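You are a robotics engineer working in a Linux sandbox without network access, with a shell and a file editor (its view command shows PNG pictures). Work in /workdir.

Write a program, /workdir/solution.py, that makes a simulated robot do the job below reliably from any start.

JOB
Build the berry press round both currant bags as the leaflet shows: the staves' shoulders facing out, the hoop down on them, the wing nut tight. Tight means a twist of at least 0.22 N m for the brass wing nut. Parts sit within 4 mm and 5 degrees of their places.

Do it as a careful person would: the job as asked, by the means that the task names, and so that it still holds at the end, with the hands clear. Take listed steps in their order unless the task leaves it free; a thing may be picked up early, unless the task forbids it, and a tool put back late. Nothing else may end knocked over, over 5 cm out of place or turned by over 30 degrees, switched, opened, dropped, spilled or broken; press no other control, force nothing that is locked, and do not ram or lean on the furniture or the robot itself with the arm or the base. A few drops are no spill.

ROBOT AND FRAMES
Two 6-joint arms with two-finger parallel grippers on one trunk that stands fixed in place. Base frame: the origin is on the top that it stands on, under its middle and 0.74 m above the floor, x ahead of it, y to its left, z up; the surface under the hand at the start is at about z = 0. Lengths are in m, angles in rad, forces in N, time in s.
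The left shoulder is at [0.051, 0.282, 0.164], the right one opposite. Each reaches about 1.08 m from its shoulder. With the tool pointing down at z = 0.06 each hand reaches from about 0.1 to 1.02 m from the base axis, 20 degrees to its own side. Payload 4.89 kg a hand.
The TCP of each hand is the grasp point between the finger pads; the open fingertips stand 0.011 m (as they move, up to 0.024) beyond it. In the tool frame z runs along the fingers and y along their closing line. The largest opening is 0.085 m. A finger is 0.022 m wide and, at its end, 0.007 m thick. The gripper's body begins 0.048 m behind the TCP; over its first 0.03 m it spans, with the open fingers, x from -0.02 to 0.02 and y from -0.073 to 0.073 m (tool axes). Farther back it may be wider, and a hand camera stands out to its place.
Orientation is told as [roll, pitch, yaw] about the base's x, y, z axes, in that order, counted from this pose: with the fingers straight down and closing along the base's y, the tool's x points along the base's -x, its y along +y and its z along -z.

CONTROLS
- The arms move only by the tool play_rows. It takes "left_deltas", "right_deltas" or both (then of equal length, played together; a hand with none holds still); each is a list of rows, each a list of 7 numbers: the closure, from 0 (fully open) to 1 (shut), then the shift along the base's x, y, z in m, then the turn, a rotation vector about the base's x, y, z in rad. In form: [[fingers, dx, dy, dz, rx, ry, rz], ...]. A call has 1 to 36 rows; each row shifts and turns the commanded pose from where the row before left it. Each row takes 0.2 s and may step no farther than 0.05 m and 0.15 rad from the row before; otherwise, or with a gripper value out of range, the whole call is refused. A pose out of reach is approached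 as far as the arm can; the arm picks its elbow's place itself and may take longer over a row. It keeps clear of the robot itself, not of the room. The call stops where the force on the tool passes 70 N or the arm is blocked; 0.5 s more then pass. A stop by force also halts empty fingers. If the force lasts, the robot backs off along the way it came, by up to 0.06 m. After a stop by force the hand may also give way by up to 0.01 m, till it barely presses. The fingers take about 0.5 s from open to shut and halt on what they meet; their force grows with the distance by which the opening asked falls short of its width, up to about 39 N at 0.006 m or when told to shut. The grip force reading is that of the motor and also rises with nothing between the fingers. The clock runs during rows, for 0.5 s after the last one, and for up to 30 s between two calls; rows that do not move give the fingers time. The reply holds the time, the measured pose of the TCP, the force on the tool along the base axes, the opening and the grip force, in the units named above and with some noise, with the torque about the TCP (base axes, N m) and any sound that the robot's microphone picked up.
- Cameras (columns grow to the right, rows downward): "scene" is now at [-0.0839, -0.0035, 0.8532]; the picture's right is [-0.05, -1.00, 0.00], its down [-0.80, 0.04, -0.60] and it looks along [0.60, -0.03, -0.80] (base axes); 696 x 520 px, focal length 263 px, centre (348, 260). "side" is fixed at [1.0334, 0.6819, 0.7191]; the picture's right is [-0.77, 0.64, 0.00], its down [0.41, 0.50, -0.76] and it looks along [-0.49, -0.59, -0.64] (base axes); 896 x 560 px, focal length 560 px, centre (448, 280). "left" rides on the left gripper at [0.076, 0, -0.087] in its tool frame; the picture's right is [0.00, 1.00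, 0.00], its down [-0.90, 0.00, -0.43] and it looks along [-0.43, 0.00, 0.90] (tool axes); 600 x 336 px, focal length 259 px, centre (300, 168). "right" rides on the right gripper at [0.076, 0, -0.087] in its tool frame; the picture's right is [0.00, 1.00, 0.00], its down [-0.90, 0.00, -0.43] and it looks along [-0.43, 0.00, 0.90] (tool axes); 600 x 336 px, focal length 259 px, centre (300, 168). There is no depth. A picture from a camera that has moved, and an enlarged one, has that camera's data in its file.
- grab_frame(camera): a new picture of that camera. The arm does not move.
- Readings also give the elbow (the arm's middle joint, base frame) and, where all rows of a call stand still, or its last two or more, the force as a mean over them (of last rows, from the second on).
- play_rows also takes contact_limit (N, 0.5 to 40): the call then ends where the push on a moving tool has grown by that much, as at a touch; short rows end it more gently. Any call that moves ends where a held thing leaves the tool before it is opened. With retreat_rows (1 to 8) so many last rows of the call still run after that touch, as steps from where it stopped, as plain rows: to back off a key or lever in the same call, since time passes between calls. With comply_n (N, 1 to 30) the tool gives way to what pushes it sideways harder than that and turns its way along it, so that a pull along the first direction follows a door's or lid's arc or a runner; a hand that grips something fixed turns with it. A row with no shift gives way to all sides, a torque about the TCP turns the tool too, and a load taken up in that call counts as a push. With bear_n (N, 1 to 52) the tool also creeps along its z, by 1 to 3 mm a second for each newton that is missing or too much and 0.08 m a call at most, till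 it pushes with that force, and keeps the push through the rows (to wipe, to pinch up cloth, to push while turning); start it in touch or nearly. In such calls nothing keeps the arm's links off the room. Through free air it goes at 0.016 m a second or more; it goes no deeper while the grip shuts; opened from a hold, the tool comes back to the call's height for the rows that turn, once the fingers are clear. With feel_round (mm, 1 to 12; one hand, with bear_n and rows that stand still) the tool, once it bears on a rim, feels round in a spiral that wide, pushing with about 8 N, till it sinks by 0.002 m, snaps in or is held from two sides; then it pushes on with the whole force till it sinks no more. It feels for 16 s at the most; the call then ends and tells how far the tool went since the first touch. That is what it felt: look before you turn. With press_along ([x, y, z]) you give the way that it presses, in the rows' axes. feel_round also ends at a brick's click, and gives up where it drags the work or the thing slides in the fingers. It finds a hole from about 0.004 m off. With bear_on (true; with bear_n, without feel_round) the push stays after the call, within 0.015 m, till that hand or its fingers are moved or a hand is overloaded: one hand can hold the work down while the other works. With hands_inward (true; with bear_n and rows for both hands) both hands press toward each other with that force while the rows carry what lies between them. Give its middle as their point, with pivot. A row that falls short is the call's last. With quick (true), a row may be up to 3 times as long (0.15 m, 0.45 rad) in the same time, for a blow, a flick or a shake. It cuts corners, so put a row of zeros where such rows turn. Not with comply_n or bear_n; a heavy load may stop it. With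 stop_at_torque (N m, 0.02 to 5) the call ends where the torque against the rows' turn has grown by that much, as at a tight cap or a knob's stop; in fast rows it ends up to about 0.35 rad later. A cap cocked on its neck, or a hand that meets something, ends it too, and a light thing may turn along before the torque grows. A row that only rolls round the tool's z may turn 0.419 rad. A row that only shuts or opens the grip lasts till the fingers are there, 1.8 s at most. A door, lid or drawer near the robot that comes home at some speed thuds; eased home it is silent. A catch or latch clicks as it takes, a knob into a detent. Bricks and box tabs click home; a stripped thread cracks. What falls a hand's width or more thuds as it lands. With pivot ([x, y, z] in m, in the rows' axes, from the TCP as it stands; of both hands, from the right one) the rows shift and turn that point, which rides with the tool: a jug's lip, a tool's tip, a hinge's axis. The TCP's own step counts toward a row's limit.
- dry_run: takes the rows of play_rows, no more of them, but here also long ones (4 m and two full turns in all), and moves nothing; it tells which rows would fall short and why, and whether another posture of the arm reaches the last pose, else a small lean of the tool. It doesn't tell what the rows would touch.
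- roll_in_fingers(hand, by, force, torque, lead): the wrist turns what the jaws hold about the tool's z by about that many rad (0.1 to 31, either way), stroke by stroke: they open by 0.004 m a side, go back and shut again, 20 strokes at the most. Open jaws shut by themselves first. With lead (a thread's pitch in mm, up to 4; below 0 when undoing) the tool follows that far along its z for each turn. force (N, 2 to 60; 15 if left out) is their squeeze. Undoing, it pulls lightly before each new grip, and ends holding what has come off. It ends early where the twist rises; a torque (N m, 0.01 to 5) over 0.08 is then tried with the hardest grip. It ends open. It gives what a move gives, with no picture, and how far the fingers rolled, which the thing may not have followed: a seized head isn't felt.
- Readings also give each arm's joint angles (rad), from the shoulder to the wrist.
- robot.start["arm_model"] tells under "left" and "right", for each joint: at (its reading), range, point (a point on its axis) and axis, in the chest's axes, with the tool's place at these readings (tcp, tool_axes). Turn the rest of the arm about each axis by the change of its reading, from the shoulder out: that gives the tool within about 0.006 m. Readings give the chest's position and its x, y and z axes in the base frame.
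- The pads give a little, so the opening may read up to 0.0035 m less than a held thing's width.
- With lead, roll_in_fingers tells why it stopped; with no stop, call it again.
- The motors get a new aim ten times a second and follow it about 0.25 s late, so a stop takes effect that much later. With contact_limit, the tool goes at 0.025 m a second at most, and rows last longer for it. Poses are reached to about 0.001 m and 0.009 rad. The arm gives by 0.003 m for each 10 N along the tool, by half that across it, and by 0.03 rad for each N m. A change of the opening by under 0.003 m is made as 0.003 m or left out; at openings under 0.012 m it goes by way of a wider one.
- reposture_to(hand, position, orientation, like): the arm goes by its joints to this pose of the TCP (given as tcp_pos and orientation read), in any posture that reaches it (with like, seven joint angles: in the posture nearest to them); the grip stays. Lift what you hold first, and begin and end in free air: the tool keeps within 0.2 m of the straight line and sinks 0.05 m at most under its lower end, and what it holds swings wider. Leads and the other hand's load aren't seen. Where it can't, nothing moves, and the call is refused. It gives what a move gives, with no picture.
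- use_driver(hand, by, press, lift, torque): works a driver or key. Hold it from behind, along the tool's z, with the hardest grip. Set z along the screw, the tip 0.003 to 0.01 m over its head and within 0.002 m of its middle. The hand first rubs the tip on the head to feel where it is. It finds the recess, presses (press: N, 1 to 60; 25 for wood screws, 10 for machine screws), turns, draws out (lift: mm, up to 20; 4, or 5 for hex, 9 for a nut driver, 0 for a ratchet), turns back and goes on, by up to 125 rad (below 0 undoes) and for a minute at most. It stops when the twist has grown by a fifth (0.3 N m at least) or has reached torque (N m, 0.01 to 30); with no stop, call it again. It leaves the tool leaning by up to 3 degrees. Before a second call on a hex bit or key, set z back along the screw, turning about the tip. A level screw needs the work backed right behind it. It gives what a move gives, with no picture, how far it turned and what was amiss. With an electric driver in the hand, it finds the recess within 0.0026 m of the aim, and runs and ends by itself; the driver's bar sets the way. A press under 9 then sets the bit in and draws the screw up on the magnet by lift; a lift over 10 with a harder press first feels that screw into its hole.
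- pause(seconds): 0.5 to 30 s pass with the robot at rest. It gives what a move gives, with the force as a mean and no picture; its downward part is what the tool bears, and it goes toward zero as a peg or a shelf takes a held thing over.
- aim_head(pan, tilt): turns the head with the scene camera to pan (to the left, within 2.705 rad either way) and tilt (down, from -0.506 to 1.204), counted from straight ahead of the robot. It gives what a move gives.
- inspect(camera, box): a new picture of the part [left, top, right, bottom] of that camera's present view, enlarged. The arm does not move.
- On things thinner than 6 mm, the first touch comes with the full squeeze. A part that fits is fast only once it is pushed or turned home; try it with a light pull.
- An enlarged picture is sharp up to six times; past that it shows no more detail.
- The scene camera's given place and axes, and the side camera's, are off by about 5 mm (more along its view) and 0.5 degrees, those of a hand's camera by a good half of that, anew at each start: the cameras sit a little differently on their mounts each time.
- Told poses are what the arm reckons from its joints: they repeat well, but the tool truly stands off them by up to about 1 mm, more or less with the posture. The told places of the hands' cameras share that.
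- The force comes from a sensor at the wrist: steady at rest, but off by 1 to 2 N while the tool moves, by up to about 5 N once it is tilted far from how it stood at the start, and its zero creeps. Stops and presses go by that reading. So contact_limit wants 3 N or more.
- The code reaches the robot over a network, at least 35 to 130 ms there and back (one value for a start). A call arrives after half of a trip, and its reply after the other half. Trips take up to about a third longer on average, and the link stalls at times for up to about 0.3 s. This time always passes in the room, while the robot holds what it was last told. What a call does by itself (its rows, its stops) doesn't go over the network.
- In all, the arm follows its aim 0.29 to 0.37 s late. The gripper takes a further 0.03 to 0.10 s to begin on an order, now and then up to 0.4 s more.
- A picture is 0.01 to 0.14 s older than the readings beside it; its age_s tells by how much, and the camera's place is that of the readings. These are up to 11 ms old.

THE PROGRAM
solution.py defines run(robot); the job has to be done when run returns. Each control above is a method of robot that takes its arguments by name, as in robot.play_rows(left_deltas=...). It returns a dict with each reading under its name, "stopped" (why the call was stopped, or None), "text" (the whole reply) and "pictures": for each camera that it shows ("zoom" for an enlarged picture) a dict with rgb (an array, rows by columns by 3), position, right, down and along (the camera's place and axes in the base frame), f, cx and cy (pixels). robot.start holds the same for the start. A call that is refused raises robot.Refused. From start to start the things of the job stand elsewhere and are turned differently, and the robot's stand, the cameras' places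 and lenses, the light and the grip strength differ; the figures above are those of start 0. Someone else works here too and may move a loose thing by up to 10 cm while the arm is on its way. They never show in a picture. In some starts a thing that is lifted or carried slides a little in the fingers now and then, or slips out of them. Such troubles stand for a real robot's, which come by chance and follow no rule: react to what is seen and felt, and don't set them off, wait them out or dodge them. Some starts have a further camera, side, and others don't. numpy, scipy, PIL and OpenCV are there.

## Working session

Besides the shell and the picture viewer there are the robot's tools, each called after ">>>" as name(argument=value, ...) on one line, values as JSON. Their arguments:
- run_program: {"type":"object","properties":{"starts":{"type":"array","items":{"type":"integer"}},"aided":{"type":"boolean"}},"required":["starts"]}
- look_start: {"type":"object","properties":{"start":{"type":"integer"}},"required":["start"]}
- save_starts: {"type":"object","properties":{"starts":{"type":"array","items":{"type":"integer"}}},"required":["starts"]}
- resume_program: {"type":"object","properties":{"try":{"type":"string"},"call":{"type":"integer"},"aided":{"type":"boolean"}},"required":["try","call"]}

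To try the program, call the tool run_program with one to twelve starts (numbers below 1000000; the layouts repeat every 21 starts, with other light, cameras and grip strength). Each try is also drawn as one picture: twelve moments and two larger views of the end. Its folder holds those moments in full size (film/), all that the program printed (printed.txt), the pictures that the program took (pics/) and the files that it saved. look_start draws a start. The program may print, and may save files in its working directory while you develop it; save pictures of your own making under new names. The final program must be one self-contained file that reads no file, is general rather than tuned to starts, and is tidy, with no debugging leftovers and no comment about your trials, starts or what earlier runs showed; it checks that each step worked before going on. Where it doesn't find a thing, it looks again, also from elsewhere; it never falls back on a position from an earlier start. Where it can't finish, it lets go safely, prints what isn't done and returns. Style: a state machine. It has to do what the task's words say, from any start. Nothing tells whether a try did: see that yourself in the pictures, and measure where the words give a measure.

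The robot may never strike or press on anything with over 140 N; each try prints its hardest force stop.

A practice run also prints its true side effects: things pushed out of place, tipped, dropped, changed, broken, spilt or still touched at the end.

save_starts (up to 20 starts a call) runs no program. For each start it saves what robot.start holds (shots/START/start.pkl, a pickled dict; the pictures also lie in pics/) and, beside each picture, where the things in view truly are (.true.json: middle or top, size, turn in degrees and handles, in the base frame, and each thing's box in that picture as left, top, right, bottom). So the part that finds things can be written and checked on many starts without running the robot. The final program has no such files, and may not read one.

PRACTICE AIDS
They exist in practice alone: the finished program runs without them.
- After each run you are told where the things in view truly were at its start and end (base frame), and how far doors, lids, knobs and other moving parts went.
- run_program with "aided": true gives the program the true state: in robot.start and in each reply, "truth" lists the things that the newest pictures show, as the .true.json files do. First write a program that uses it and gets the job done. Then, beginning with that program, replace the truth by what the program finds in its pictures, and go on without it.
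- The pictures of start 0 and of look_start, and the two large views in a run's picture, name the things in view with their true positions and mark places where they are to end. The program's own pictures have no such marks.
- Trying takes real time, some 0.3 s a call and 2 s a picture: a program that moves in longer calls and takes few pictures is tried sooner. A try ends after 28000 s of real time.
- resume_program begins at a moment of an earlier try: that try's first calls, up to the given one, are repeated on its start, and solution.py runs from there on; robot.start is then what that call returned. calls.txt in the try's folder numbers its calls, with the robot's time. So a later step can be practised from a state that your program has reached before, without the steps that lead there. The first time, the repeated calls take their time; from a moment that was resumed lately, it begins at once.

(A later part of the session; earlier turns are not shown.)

View /tmp/a.png

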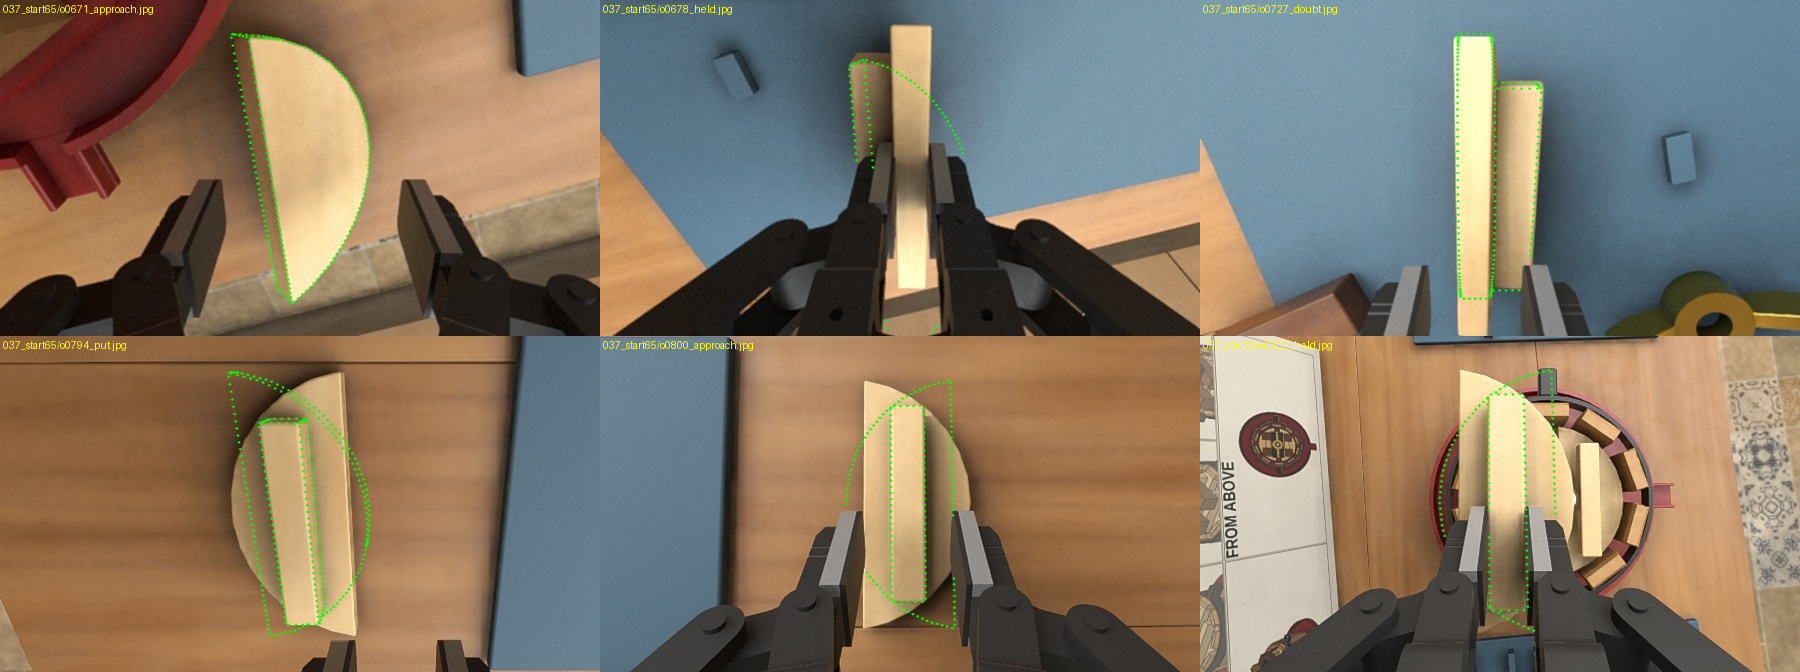

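```bash
cd /workdir && cat src/50_find.py
```

```text
# ---------------------------------------------------------------- finding the parts

VOXEL = 4 * MM
FOUND, LIKELY, STILL_THERE = 0.5, 0.44, 0.4
TABLE_FRONT, TABLE_SIDE, MAT_SIDE = 0.71, 0.68, 0.305


def ramp(value, low, high):
    return np.clip((value - low) / (high - low), 0, 1)


def on_table(points):
    """Whether points lie over the table, counted from its middle line."""
    return (points[..., 0] < TABLE_FRONT) & (np.abs(points[..., 1]) < TABLE_SIDE)


def colours(view):
    """For each material, how much each pixel looks like it. The table's wood is the reference."""
    logs = cv2.GaussianBlur(np.log(view.rgb.astype(np.float32) + 5), (0, 0), 1.3)
    red, green, blue = logs.transpose(2, 0, 1)
    tones = np.stack([logs.mean(2), red - blue, 2 * green - red - blue])
    spots = view.on_level(np.indices(view.size).T[::4, ::4], 0)
    few = tones[:, ::4, ::4]
    wood = (few[1] > 0.3) & (few[2] > -0.3) & (spots[..., 0] < 0.68) & (np.abs(spots[..., 1]) < 0.66)
    light, warm, green = tones - np.median(few[:, wood | ~wood.any()], axis=1)[:, None, None]
    yellow = green - 0.16 * warm - 0.06 * light
    plain = (wood & (np.abs(yellow[::4, ::4]) < 0.06)).astype(np.float32)
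    around, weight = (cv2.GaussianBlur(image, (0, 0), 20) for image in (plain * yellow[::4, ::4], plain))
    yellow -= cv2.resize(np.minimum(around / (weight + 0.05), 0.01), tuple(view.size))
    return {"oak": ramp(yellow, 0.025, 0.06) * ramp(warm, -0.3, -0.15) * ramp(green, 0.3, 0.2),
            "beech": ramp(yellow, 0.04, 0.08) * ramp(warm, -0.55, -0.45) * ramp(green, 0.3, 0.2),
            "walnut": ramp(green + 0.1 * light, -0.06, -0.12) * ramp(green, -0.45, -0.3) * ramp(warm, -0.6, -0.45),
            "muslin": ramp(warm, -0.9, -0.75) * ramp(warm, -0.25, -0.35) * ramp(light, -0.5, -0.1),
            "iron": ramp(warm, -0.95, -0.8) * ramp(warm, -0.3, -0.45) * ramp(green, 0.03, -0.02) * ramp(light, 0.2, -0.1),
            "brass": ramp(green, 0.15, 0.3) * ramp(warm, -0.4, -0.2)}


def outline(view, items):
    """The pixels that the posed shapes cover."""
    mask = np.zeros(view.rgb.shape[:2], np.uint8)
    for shape, frame in items:
        for solid in shape.solids:
            corners = carry(frame, solid.corners)
            if view.local(corners)[:, 2].min() > 5 * MM:
                cv2.fillConvexPoly(mask, cv2.convexHull(np.round(view.project(corners)).astype(np.int32)), 1)
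    return cv2.dilate(mask, np.ones((5, 5), np.uint8)) > 0


class Kind:
    """One kind of part.

    `rests` are the ways it can lie, the usual ones first, `twins` are turns that leave it the same,
    and `sure` is the edge score from which on its pose is not doubted.
    """

    def __init__(self, name, shape, colour, count, usual, unusual=(), twins=(), tilts=(), step=10, sure=0.64):
        self.name, self.shape, self.colour, self.count = name, shape, colour, count
        self.usual, self.rests, self.twins = list(usual), [*usual, *unusual], [np.eye(3), *twins]
        self.tilts, self.step, self.sure = tilts, step, sure
        draw = np.random.default_rng(0).uniform
        cloud = draw(shape.corners.min(0) - 10 * MM, shape.corners.max(0) + 10 * MM, (20000, 3))
        depth = shape.distance(cloud)
        self.inside, self.around = cloud[depth < -0.7 * MM][:90], cloud[(depth > 4 * MM) & (depth < 9 * MM)][:150]

    def attitudes(self, wide):
        leans = [turn(angle * DEG * axis) for angle in (self.tilts if not wide else (15, 30, 45))
                 for axis in layer(circle(1, 8 if wide else 4), 0)]
        return [rot_z(yaw * DEG) @ lean @ rest for rest in (self.rests if wide else self.usual)
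                for lean in (np.eye(3), *leans) for yaw in range(0, 360, 15 if wide else self.step)]


HALF_TURN = rot_z(np.pi)
UPRIGHT = np.eye(3)
THICKNESSES = [(BOARD, 12 * MM), (PLATE, 6 * MM), (NUT, 22 * MM)]
ON_SIDES = [rot_y(np.pi / 2), rot_y(-np.pi / 2), rot_x(np.pi / 2), rot_x(-np.pi / 2)]
KINDS = {kind.name: kind for kind in (
    Kind("bag", BAG, "muslin", 2, [UPRIGHT], ON_SIDES[2:], tilts=(11, 21), sure=0.52),
    Kind("stave", STAVE, "oak", 10, [UPRIGHT, *ON_SIDES]),
    Kind("hoop", HOOP, "iron", 1, [UPRIGHT], twins=[HALF_TURN], step=6),
    Kind("board", BOARD, "beech", 2, [UPRIGHT], [rot_x(np.pi / 2), rot_x(np.pi)], tilts=(11, 21)),
    Kind("block", BLOCK, "walnut", 2, [UPRIGHT], [rot_y(np.pi / 2)], twins=[HALF_TURN], tilts=(11, 21)),
    Kind("plate", PLATE, "iron", 1, [UPRIGHT], [rot_x(np.pi / 2), rot_x(np.pi)], twins=[HALF_TURN], tilts=(11, 21)),
    Kind("nut", NUT, "brass", 1, [UPRIGHT], [rot_x(np.pi / 2), rot_x(np.pi)], twins=[HALF_TURN]))}


class Part(Thing):
    def __init__(self, kind, frame):
        super().__init__(kind.shape, frame)
        self.kind = kind
        self.placings, self.parked, self.failed_grasps = 0, False, []


def items(things):
    return [(thing.shape, thing.frame) for thing in things]


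def nearby(things, point, reach):
    return [thing for thing in things if np.linalg.norm(thing.middle - point) < thing.shape.radius + reach]


def neighbours(part, things):
    """The shapes and poses of the other parts that may hide a part."""
    return items(other for other in nearby(things, part.middle, 0.2) if isinstance(other, Part) and other is not part)


def sunk_by(shape, frame, things):
    """How far a posed shape reaches under the top of the table or of a mat."""
    points, (*half, top) = carry(frame, shape.corners), (MAT.max(0) - [5, 5, 0]) * MM
    over = [np.all(np.abs(carry(inverse(mat.frame), points)[:, :2]) < half, axis=1) for mat in things if mat.shape in (RACK, TRAY)]
    return (top * np.any(over, axis=0) - points[:, 2]).max()


def settle(views, part, guess, things, reaches=(2.5, 1.5, 1, 1), give=LOOSE):
    """Fits a part from a guess, and again from higher up if it sinks in. Gives the score, less if it still does, and the pose."""
    shape, others = part.shape, neighbours(part, things)
    frame = fit(views, shape, guess, others, reaches, give)
    depth, toward = sunk_by(shape, frame, things), np.mean([view.eye for view in views], axis=0) - carry(frame, shape.middle)
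    if depth > 4 * MM:
        frame = fit(views, shape, shifted(frame, depth * toward / max(toward[2], 0.05)), others, reaches, np.minimum(give, LEVEL))
    return edge_score(views, shape, frame, others) - 0.25 * ramp(sunk_by(shape, frame, things), 4 * MM, 10 * MM), frame


def first(pair):
    return pair[0]


def standing(shape, axes):
    """The pose of a shape that rests on the origin."""
    return pose(-axes @ shape.middle * [1, 1, 0] - UP * (shape.corners @ axes[2]).min(), axes)


def look_alikes(shape, frame):
    """The other poses in which a part's body fills nearly the same room.

    A stave may have its shoulder turned round, and one that lies may be rolled or end for end.
    A block may be rolled, and a flat part on the table may lie upside down.
    """
    if shape is STAVE or shape is BLOCK:
        rolled_staves = [rot_z(roll * DEG) @ flip for roll in range(0, 360, 30) for flip in (UPRIGHT, rot_x(np.pi))]
        turns = [rot_x(45 * DEG)] if shape is BLOCK else rolled_staves[1:] if abs(frame[2, 2]) < 0.9 else [HALF_TURN]
        return [frame @ pose(shape.middle, axes) @ pose(-shape.middle) for axes in turns]
    flipped = [frame @ pose(UP * thickness, rot_z(yaw * DEG) @ rot_y(np.pi))
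               for flat, thickness in THICKNESSES if flat is shape for yaw in (-8, 0, 8)]
    return [frame for frame in flipped if -4 * MM < carry(frame, shape.corners)[:, 2].min() < 30 * MM]


def by_seam(views, frame, others):
    """A bag's pose, turned end over end if the views tell so: its two ends differ only by the stitches on the top."""
    flipped, votes = frame @ pose(BAG.middle, rot_y(np.pi)) @ pose(-BAG.middle), 0
    for view, (sign, guess) in itertools.product(views, ((1, frame), (-1, flipped))):
        points = carry(guess, SEAM)
        pixels = view.project(points)
        if unit(view.eye - points[0]) @ guess[:3, 2] > 0.4 and (view.holds(pixels) & view.unhidden(points, others)).mean() > 0.8:
            tones = sample(view.tones(1), pixels[None])[0].mean(1)
            dashes = (ndimage.grey_closing(tones, 17) - tones).reshape(5, -1).max(1)
            votes += sign if np.median(dashes) > 0.08 else -sign
    return frame if votes >= 0 else flipped


def locate(views, shape, frame, reach, turns, step=4 * MM):
    """Finds a large thing that stands level within `reach` of a pose, at one of the turns (degrees)."""
    for shifts, angles, slack in ((square_grid(reach, step), turns, 0.8 * step),
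                                  (square_grid(2 * step, step / 3), np.arange(-3, 3.1, 0.75), step / 4)):
        frame = max((slide(views, shape, frame @ pose(axes=rot_z(angle * DEG)), shifts, slack) for angle in angles), key=first)[1]
    frame = fit(views, shape, frame, reaches=(2, 1.5, 1), give=FLAT)
    return edge_score(views, shape, frame), frame


class Search:
    """Looks for parts in a box of space that several views show. `middle` is the y of the table's middle line."""

    def __init__(self, views, low, high, middle):
        self.views, self.low = views, np.array(low)
        self.size = np.ceil((np.array(high) - low) / VOXEL).astype(int)
        self.colours = [colours(view) for view in views]
        self.floors = [~on_table(view.on_level(np.indices(view.size).T, 0) - middle * Y_AXIS) for view in views]
        points = (self.low + VOXEL * np.indices(self.size).reshape(3, -1).T).astype(np.float32)
        self.pixels = []
        for view in views:
            pixels = np.round(view.project(points)).astype(np.int32)
            self.pixels.append(np.where(view.holds(pixels), pixels[:, 1] * view.size[0] + pixels[:, 0], -1))

    def evidence(self, colour, known, overhang=False):
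        """For each voxel, the share of the views that show the colour there and can't explain it."""
        alike = {"oak", "beech"} if colour in ("oak", "beech") else {colour}
        same = [thing for thing in known if thing.shape is LEAFLET or isinstance(thing, Part) and thing.kind.colour in alike]
        total, count = 0.0, 0.5
        for view, maps, floor, pixels in zip(self.views, self.colours, self.floors, self.pixels):
            weight = np.where(outline(view, items(thing for thing in known if isinstance(thing, Part))), maps[colour], 1)
            weight[outline(view, view.hand + items(same)) | floor & (not overhang)] = 0
            total = total + np.append(weight * maps[colour], np.float32(0))[pixels]
            count = count + np.append(weight, np.float32(0))[pixels]
        return ((total / count) ** 2).reshape(self.size)

    def guesses(self, kind, evidence, spot, known, wide):
        """The poses near a spot that fill the evidence best. A wide search also tries odd attitudes, and on top of things."""
        floors = np.array([0, 8, 16]) * MM
        if wide:
            under = Ground(known).heights(self.low + VOXEL * np.array([*spot, 0]) + square_grid(0.02, 0.01))
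            floors = np.append(floors, np.minimum(under, self.low[2] + VOXEL * self.size[2] - 0.04))
        pad = int(2 * kind.shape.radius / VOXEL) + 8
        local = np.pad(evidence, pad)[spot[0]:spot[0] + 2 * pad + 1, spot[1]:spot[1] + 2 * pad + 1]
        strides = np.array([local.shape[1] * local.shape[2], local.shape[2], 1])
        local, reach = local.ravel(), 0.8 * kind.shape.radius
        shifts = np.round(square_grid(reach, VOXEL) / VOXEL).astype(int)
        shifts = shifts[np.linalg.norm(shifts, axis=1) * VOXEL <= reach]
        shifts = np.vstack([shifts + [0, 0, floor] for floor in np.unique(np.round(floors / VOXEL).astype(int))])
        cells = (shifts + pad) @ strides
        ranked = []
        for axes in kind.attitudes(wide):
            frame = standing(kind.shape, axes)
            inside, around = (carry(frame, points) for points in (kind.inside, kind.around))
            inside, around = (np.round((points - self.low * UP) / VOXEL).astype(int) @ strides
                              for points in (inside, around[around[:, 2] > 0]))
            rough = np.argsort(-local[cells[:, None] + inside[:12]].sum(1))[:150]
            worth = local[cells[rough, None] + inside].mean(1) - local[cells[rough, None] + around].mean(1)
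            where = (self.low + VOXEL * np.array([*spot, 0])) * [1, 1, 0] + VOXEL * shifts[rough[worth.argmax()]]
            ranked.append((worth.max(), shifted(frame, where)))
        return sorted(ranked, key=first, reverse=True)

    def traced(self, kind, spot):
        """Guesses for an upright part near a spot from its edges alone, since shade can hide a pale part's colour."""
        where = (self.low + VOXEL * np.array([*spot, 0])) * [1, 1, 0]
        shifts = np.vstack([square_grid(0.8 * kind.shape.radius, VOXEL) + [0, 0, floor * MM] for floor in (0, 8)])
        frames = [shifted(standing(kind.shape, rot_z(yaw * DEG)), where) for yaw in range(0, 360, kind.step)]
        return sorted((slide(self.views, kind.shape, frame, shifts, 2.5 * MM) for frame in frames), key=first, reverse=True)[:8]

    def match(self, kind, guesses, known):
        """The guess that the pictures' edges bear out best, or a pose that looks nearly the same, with its score."""
        views, part, wide = self.views, Part(kind, guesses[0][1]), (4, 2.5, 1.5, 1, 1)
        others, shifts = neighbours(part, known), np.vstack([square_grid(6 * MM, 2 * MM) + z * MM * UP for z in (-8, -4, 0, 4)])
        slid = sorted((slide(views, kind.shape, frame, shifts, 1.2 * MM, others) for _, frame in guesses[:40]), key=first, reverse=True)
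        rough = max((settle(views, part, frame, known, (3, 2, 1.5)) for _, frame in slid[:6]), key=first)[1]
        score, best = settle(views, part, rough, known, wide)
        lengthwise = np.outer(np.arange(-24, 25, 1.5) * MM, best[:3, 2])
        alike = [slide(views, kind.shape, frame, lengthwise, MM, others)[1] for frame in (best, *look_alikes(kind.shape, best))]
        return max([(score, best), *(settle(views, part, frame, known, wide) for frame in alike)], key=first)

    def find(self, kind, count, known, wide=False):
        """Up to `count` parts of a kind that aren't known yet."""
        rows, columns = np.indices(self.size[:2])
        found, tried = [], np.zeros(rows.shape, bool)
        for _ in range(count + 6):
            evidence = self.evidence(kind.colour, known + found)
            blobs = (ndimage.gaussian_filter(evidence, 1.2) - ndimage.uniform_filter(evidence, (25, 25, 3))).max(2)
            if kind.colour == "muslin" and not wide:
                blobs[ndimage.binary_dilation(ndimage.minimum_filter(evidence.max(2), 22) > 0.3, iterations=24)] = 0
            spot = np.unravel_index(np.where(tried, 0, blobs).argmax(), blobs.shape)
            guesses = self.guesses(kind, evidence, spot, known, wide)
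            worth = guesses[0][0]
            if wide and kind.shape is BAG and worth > 0.08:
                guesses = self.traced(kind, spot) + guesses
            score, frame = self.match(kind, guesses, known + found) if worth > 0.08 else (0, None)
            note('      search', kind.name, wide, blobs[spot], worth, score, level=2)  # dev
            if score > (FOUND if worth < 0.43 else LIKELY) and not overlaps(Part(kind, frame), known + found):
                found.append(Part(kind, frame))
                if len(found) == count:
                    break
            else:
                tried |= np.hypot(rows - spot[0], columns - spot[1]) * VOXEL < 0.6 * kind.shape.radius
        return found

    def reconsider(self, part, known):
        """Searches widely round a part that fits the views poorly, and takes a pose that fits clearly better."""
        score = edge_score(self.views, part.shape, part.frame, neighbours(part, known))
        if score < part.kind.sure or part.failed_grasps:
            spot = np.clip(np.round((part.middle - self.low) / VOXEL).astype(int), 0, self.size - 1)[:2]
            guesses = self.guesses(part.kind, self.evidence(part.kind.colour, known), spot, known, wide=True)
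            other_score, frame = self.match(part.kind, guesses, known)
            note("  reconsider", part.kind.name, score, other_score, apart(frame, part.frame)[1] / DEG)  # dev
            if other_score > score + 0.05 and not overlaps(Part(part.kind, frame), known):
                part.frame = frame

    def cloth(self, known):
        """The largest white heap that is no bag, or None."""
        tall = [thing for thing in known if carry(thing.frame, thing.shape.corners)[:, 2].max() > 0.045]
        solid = self.evidence("muslin", tall, overhang=True)[..., :int((0.1 - self.low[2]) / VOXEL)] > 0.6
        labels, count = ndimage.label(ndimage.binary_opening(solid, np.ones((4, 4, 2))))
        sizes = np.bincount(labels.ravel())[1:]
        if not count or sizes.max() < 3000:
            return None
        points = self.low + VOXEL * np.argwhere(labels == sizes.argmax() + 1)
        points = np.vstack([points, points * [1, 1, 0] - 0.03 * UP]) / MM
        return Thing(Shape([points[ConvexHull(points).vertices]], spacing=200, skin=15), np.eye(4), soft=8)


def overlaps(part, things):
    """Whether a part would sink into the table, into another part, or under the floor of the press's dish."""
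    points = carry(part.frame, part.kind.inside)
    sunk = points[:, 2] < 0
    for thing in nearby(things, part.middle, part.shape.radius):
        if isinstance(thing, Part) or thing.shape is BASE:
            sunk |= thing.shape.distance(carry(inverse(thing.frame), points)) < (-11 * MM if thing.shape is BASE else 0)
    return sunk.mean() > 0.15
```

```bash
cd /workdir && ls && cat build.sh && wc -l src/*.py
```

```text
__pycache__
build.sh
dev
pics
runs
shots
solution.py
src
start0
#!/bin/sh
cd /workdir
if [ "$1" = final ]; then cat src/*.py | grep -v '# dev$' | sed 's/  # final$//' > solution.py
else cat src/*.py dev/tail.py | grep -v '# final$' > solution.py; fi
python -m py_compile solution.py && wc -l solution.py
   255 src/10_geometry.py
    72 src/20_parts.py
   238 src/30_fit.py
   190 src/40_arm.py
   126 src/45_room.py
   296 src/50_find.py
   314 src/60_plan.py
   311 src/65_place.py
   593 src/70_job.py
  2395 total
```

```bash
cd /workdir && cat src/10_geometry.py src/20_parts.py
```

```text
"""Builds the berry press round its two currant bags.

The hand cameras find each part by its colour and fit a model of its edges to the pictures.
A planner picks grasps and paths that keep the hand clear of everything known. A state machine
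takes the parts in the leaflet's order and looks at each one before it goes on.
"""
import functools
import itertools

import cv2
import numpy as np
from scipy import ndimage
from scipy.spatial import ConvexHull, cKDTree
from scipy.spatial.transform import Rotation

MM = 1e-3
DEG = np.pi / 180
X_AXIS, Y_AXIS, UP = np.eye(3)


# ---------------------------------------------------------------- poses

def turn(vector):
    return cv2.Rodrigues(np.asarray(vector, float))[0]


def turn_vector(matrix):
    return Rotation.from_matrix(matrix).as_rotvec()


def rot_x(angle):
    return turn([angle, 0, 0])


def rot_y(angle):
    return turn([0, angle, 0])


def rot_z(angle):
    return turn([0, 0, angle])


def pose(position=(0, 0, 0), axes=np.eye(3)):
    result = np.eye(4)
    result[:3, :3] = axes
    result[:3, 3] = position
    return result


def inverse(frame):
    return pose(-frame[:3, :3].T @ frame[:3, 3], frame[:3, :3].T)


def carry(frame, points):
    return np.asarray(points) @ frame[:3, :3].T + frame[:3, 3]


def shifted(frame, shift):
    return pose(frame[:3, 3] + shift, frame[:3, :3])


def apart(first, second):
    """Distance and angle between two poses."""
    cosine = (np.trace(first[:3, :3].T @ second[:3, :3]) - 1) / 2
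    return np.linalg.norm(first[:3, 3] - second[:3, 3]), np.arccos(np.clip(cosine, -1, 1))


def between(start, end, share):
    spin = turn_vector(end[:3, :3] @ start[:3, :3].T)
    return pose(start[:3, 3] + share * (end[:3, 3] - start[:3, 3]), turn(share * spin) @ start[:3, :3])


def unit(vectors):
    return vectors / np.maximum(np.linalg.norm(vectors, axis=-1, keepdims=True), 1e-12)


def wrap(angle):
    return (angle + np.pi) % (2 * np.pi) - np.pi


def heading(vector):
    return np.arctan2(vector[1], vector[0])


def tilt_of(frame):
    return np.arccos(np.clip(frame[2, 2], -1, 1))


def levelling(direction, goal=UP):
    """The least turn that takes a direction to the goal."""
    axis = np.cross(direction, goal)
    angle = np.arctan2(np.linalg.norm(axis), direction @ goal)
    return turn(unit(axis) * angle) if np.linalg.norm(axis) > 1e-9 else rot_x(angle)


# ---------------------------------------------------------------- shapes (outlines in mm)

def circle(radius, corners=32, phase=0.0):
    angles = phase + np.arange(corners) * 2 * np.pi / corners
    return radius * np.column_stack([np.cos(angles), np.sin(angles)])


def rectangle(x0, x1, y0, y1):
    return np.array([[x0, y0], [x1, y0], [x1, y1], [x0, y1]], float)


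def half_round(radius, flat, corners):
    angles = np.linspace(np.arcsin(flat / radius), np.pi - np.arcsin(flat / radius), corners)
    return radius * np.column_stack([np.cos(angles), np.sin(angles)])


def layer(outline, z):
    return np.column_stack([outline, np.full(len(outline), z)])


def prism(outline, z0, z1):
    return np.vstack([layer(outline, z0), layer(outline, z1)])


def box(x0, x1, y0, y1, z0, z1):
    return prism(rectangle(x0, x1, y0, y1), z0, z1)


def slab(profile, y0, y1):
    """An outline in x and z, drawn out along y."""
    return prism(np.array(profile, float), y0, y1)[:, [0, 2, 1]]


def turned(points, angle):
    return points @ rot_z(angle).T


class Solid:
    """A convex body: its corners, its face planes and its edges with the two faces of each."""

    def __init__(self, corners):
        self.corners = np.asarray(corners, float)
        hull = ConvexHull(self.corners)
        same = np.abs(hull.equations[:, None] - hull.equations[None]).max(2) < 1e-6
        face = same.argmax(1)
        self.planes = hull.equations[np.unique(face)]
        self.triangles = self.corners[hull.simplices]
        self.edges = [(*np.delete(hull.simplices[i], k), hull.equations[i, :3], hull.equations[j, :3])
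                      for i, row in enumerate(hull.neighbors) for k, j in enumerate(row)
                      if i < j and face[i] != face[j]]
        self.middle = self.corners.mean(0)
        self.radius = np.linalg.norm(self.corners - self.middle, axis=1).max()

    def distance(self, points):
        return (points @ self.planes[:, :3].T + self.planes[:, 3]).max(-1)

    def hides(self, eye, points):
        """Which of the sight lines from the eye to the points pass through the body."""
        rays = points - eye
        reach = np.clip(rays @ (self.middle - eye) / (rays * rays).sum(1), 0, 1)
        hidden = np.linalg.norm(eye + reach[:, None] * rays - self.middle, axis=1) < self.radius
        if hidden.any():
            height = self.planes[:, :3] @ eye + self.planes[:, 3]
            rate = rays[hidden] @ self.planes[:, :3].T
            crossing = -height / np.where(np.abs(rate) < 1e-12, 1e-12, rate)
            enter = np.where(rate <= -1e-12, crossing, 0).max(1)
            leave = np.where(rate > -1e-12, crossing, 1).min(1)
            hidden[hidden] = np.maximum(enter, 0) < np.minimum(leave, 1)
        return hidden

    def surface(self, spacing):
        points = []
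        for a, b, c in self.triangles:
            a, b, c = min([(a, b, c), (b, c, a), (c, a, b)], key=lambda t: np.linalg.norm(t[1] - t[2]))
            rows = int(max(np.linalg.norm(b - a), np.linalg.norm(c - a)) / spacing) + 2
            for share in np.linspace(0, 1, rows):
                count = int(share * np.linalg.norm(c - b) / spacing) + 2
                points.append(np.linspace(a + share * (b - a), a + share * (c - a), count))
        return np.vstack(points)


def thinned(points, spacing):
    return points[np.sort(np.unique(np.round(points / spacing).astype(int), axis=0, return_index=True)[1])]


class Shape:
    """A rigid thing made of convex bodies, with points along the edges that a camera can see.

    `bodies` show their edges, `plain` bodies only take up room, and `rims` are further closed
    edges on faces that look up.
    """

    def __init__(self, bodies, rims=(), plain=(), spacing=2.5, skin=3.0):
        self.solids = [Solid(np.asarray(body) * MM) for body in (*bodies, *plain)]
        self.vertices = np.vstack([*bodies, *rims]) * MM
        self.corners = np.vstack([solid.corners for solid in self.solids])
        edges, first = [], 0
        for solid in self.solids[:len(bodies)]:
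            edges += [(first + a, first + b, one, other) for a, b, one, other in solid.edges]
            first += len(solid.corners)
        for rim in rims:
            edges += [(first + k, first + (k + 1) % len(rim), UP, UP) for k in range(len(rim))]
            first += len(rim)
        self._sample(edges, spacing * MM)
        self.middle = (self.corners.min(0) + self.corners.max(0)) / 2
        self.radius = np.linalg.norm(self.corners - self.middle, axis=1).max()
        surface = np.vstack([solid.surface(0.7 * skin * MM) for solid in self.solids])
        self.skin = thinned(np.vstack([self.corners, surface]), skin * MM)

    def _sample(self, edges, spacing):
        rows = []
        for a, b, one, other in edges:
            count = max(1, round(np.linalg.norm(self.vertices[b] - self.vertices[a]) / spacing))
            rows += [(a, b, (k + 0.5) / count, *one, *other) for k in range(count)]
        rows = np.array(rows)
        ends, share, one, other = rows[:, :2].astype(int), rows[:, 2:3], rows[:, 3:6], rows[:, 6:9]
        start, end = self.vertices[ends[:, 0]], self.vertices[ends[:, 1]]
        points = start + share * (end - start)
        bend = (one * other).sum(1, keepdims=True)
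        along_one, along_other = unit(bend * one - other), unit(bend * other - one)
        covered_one = self.distance(points + 0.1 * MM * one + 0.2 * MM * along_one) < 0
        covered_other = self.distance(points + 0.1 * MM * other + 0.2 * MM * along_other) < 0
        inner = self.distance(points + 0.2 * MM * (one + other)) < 0
        keep = ~(covered_one | covered_other) | (inner & (covered_one != covered_other))
        lift = np.where(covered_one[:, None], other - one, np.where(covered_other[:, None], one - other, one + other))
        self.points, self.tangents = points[keep], unit(end - start)[keep]
        self.one, self.other, self.lift = one[keep], other[keep], unit(lift)[keep]
        self.rounded = ((bend[:, 0] > np.cos(24 * DEG)) & (bend[:, 0] < 1 - 1e-9))[keep]

    def distance(self, points):
        return np.min([solid.distance(points) for solid in self.solids], axis=0)

    def hides(self, eye, points):
        hidden = np.zeros(len(points), bool)
        for solid in self.solids:
            hidden |= solid.hides(eye, points)
        return hidden

    def seen_from(self, eye):
        """The indices of the edge points that show from the eye (in the shape's own frame)."""
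        sight = unit(eye - self.points)
        one, other = (self.one * sight).sum(1), (self.other * sight).sum(1)
        shows = np.where(self.rounded, one * other < 0, np.maximum(one, other) > 0.03)
        shows &= np.abs((self.tangents * sight).sum(1)) < 0.985
        index = np.flatnonzero(shows)
        return index[~self.hides(eye, self.points[index] + 0.3 * MM * self.lift[index])]


class Group:
    """Several (shape, pose) whose edges are fitted as one."""

    def __init__(self, members):
        self.members, self.middle, self.corners = members, members[0][0].middle, members[0][0].corners
        self.points = np.vstack([carry(frame, shape.points) for shape, frame in members])
        self.tangents = np.vstack([shape.tangents @ frame[:3, :3].T for shape, frame in members])
        self.offsets = np.cumsum([0] + [len(shape.points) for shape, _ in members])

    def seen_from(self, eye):
        return np.concatenate([offset + shape.seen_from(carry(inverse(frame), eye))
                               for offset, (shape, frame) in zip(self.offsets, self.members)])


# ---------------------------------------------------------------- the parts (mm, each on its own foot)

def decagon(apothem):
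    return circle(apothem / np.cos(18 * DEG), 10, 18 * DEG)


def ring(inner, outer, z0, z1, pieces):
    ends = [(circle(inner, pieces)[[k - 1, k]], circle(outer, pieces)[[k - 1, k]]) for k in range(pieces)]
    return [prism(np.vstack(pair), z0, z1) for pair in ends]


SPINDLE = np.vstack([prism(circle(7, 16), 41, 195), layer(circle(5, 16), 197)])
SPOUT = box(-12, 12, -128, -107, 28, 40.4)
BASE = Shape(
    [SPINDLE],
    rims=[layer(circle(108, 64), 40.4), layer(circle(104, 64), 40.4), layer(decagon(80.4), 46.4), layer(decagon(53.9), 46.4),
          *(turned(layer(rectangle(57.7, 76.2, -15.2, 15.2), 46.4), k * 36 * DEG) for k in range(10))],
    plain=[prism(circle(108), 0, 40.4), prism(decagon(80.4), 31, 46.4), SPOUT], skin=12)
RIB_AND_SPOUT = Shape([box(-53, 53, -5, 5, 31, 41), SPOUT], plain=[SPINDLE], skin=12)

STAVE = Shape([np.vstack([layer(rectangle(-7, 7, -13, 13), 0), box(-9, 9, -15, 15, 2, 74)]),
               np.vstack([box(-9, 3, -15, 15, 74, 91), layer(rectangle(-7.3, 0.2, -14, 14), 96)])], spacing=2)
BAG = Shape([np.vstack([layer(half_round(48.4, 7.8, 11), 0), prism(half_round(50.9, 7.2, 11), 12, 54),
                        layer(half_round(49.5, 8.35, 11), 67)])], plain=[prism(half_round(44, 13, 11), 60, 69)], skin=4)
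SEAM = np.array([(x, 27.5, 68) for x in np.arange(-25, 25, 0.25)]) * MM
BOARD = Shape([prism(half_round(55.8, 8, 15), 0, 11.9), box(-39.7, 39.7, 21.1, 34.8, 11.9, 27.7)])
BLOCK = Shape([box(-44.8, 44.8, -11.8, 11.8, 0, 23.8)])
PLATE = Shape([box(-42.7, 42.7, -17.8, 17.8, 0, 6), prism(circle(16, 20), 6, 18)], rims=[layer(circle(7.5, 16), 18)], spacing=2)
WING = slab([(13, 3.5), (30.2, 6.8), (43.6, 16.8), (43.6, 27.4), (36.4, 32), (13, 20.6)], -3.2, 3.2)
NUT = Shape([prism(circle(16, 20), 0, 22), WING, turned(WING, np.pi)], rims=[layer(circle(7.3, 16), 22)], spacing=2)
EAR = box(74.5, 96.4, -7, 7, 1.2, 14.8)
HOOP = Shape([*ring(72.3, 75.3, 0, 16, 32), EAR, turned(EAR, np.pi)], spacing=4)

LEAFLET = Shape([slab([(0, 0), (-143, 267.5), (-145, 266.5), (-2, 0)], -210, 210), box(-195, -2, -210, 210, 0, 1.5)],
                spacing=8, skin=8)
BEHIND = Shape([box(-200, -175, -900, 900, 100, 280), box(-90, -40, -20, 20, 100, 850)], spacing=500, skin=15)
MAT = box(-135, 135, -145, 145, 0, 8)
RACK = Shape([MAT, *(box(x - 2.8, x + 2.8, -135, 135, 8, 20) for x in (-123, -97.3, -57.7, -32.2))], spacing=6, skin=20)
TRAY = Shape([MAT, *(turned(box(60, 82, -5, 5, 8, 16), k * np.pi / 2) + [-52, -62, 0] for k in range(4))],
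             plain=[prism(circle(6.5, 8), 8, 22) + [-52, -62, 0]], spacing=6, skin=20)


# ---------------------------------------------------------------- the hand (mm, in the tool's frame)

WIDEST = 85.3 * MM


def fingertip(width):
    """How far the fingertips stand beyond the TCP at an opening (m)."""
    return np.sqrt(0.0571 ** 2 - (width / 2 - 0.0049) ** 2) - 0.032


@functools.lru_cache(maxsize=None)
def fingers(width_mm):
    gap, tip = width_mm / 2, fingertip(width_mm * MM) / MM
    elbow = [(58 + width_mm / 6, -62 - width_mm / 4), (58 + width_mm / 6, -76 - width_mm / 4)]
    across = [(11, [(gap, tip), (gap + 7, tip), (gap + 7, tip - 37.5), (gap, tip - 37.5)]),
              (7.5, [(gap + 7, tip - 6.5), (gap + 14, tip - 6.5), (gap + 14, tip - 40), (gap + 7, tip - 40)]),
              (14, [(gap + 3, tip - 37), (gap + 32, tip - 37), *elbow, (gap + 3, tip - 52)]),
              (19.5, [(gap + 2, tip - 38), (gap + 14, tip - 38), (20, -84), (6, -84)])]
    bodies = [slab(profile, -half, half)[:, [1, 0, 2]] for half, profile in across]
    return Shape([*bodies, *(body * [1, -1, 1] for body in bodies)], spacing=50, skin=4)


PALM = Shape([np.vstack([layer(rectangle(-20, 20, -22, 22), -48), box(-33, 33, -43, 43, -101, -78)]),
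              prism(circle(40, 12), -165, -101), box(-57, -30, -20, 20, -123, -82),
              box(64, 99, -14, 14, -117, -81), box(30, 90, -14, 14, -140, -108)], spacing=50, skin=9)
PADS = pose([0, 0, 0.012])
LENS = np.array([0.076, 0.0, -0.087])
SIGHT = unit(np.array([-0.431, 0.0, 0.902]))
```

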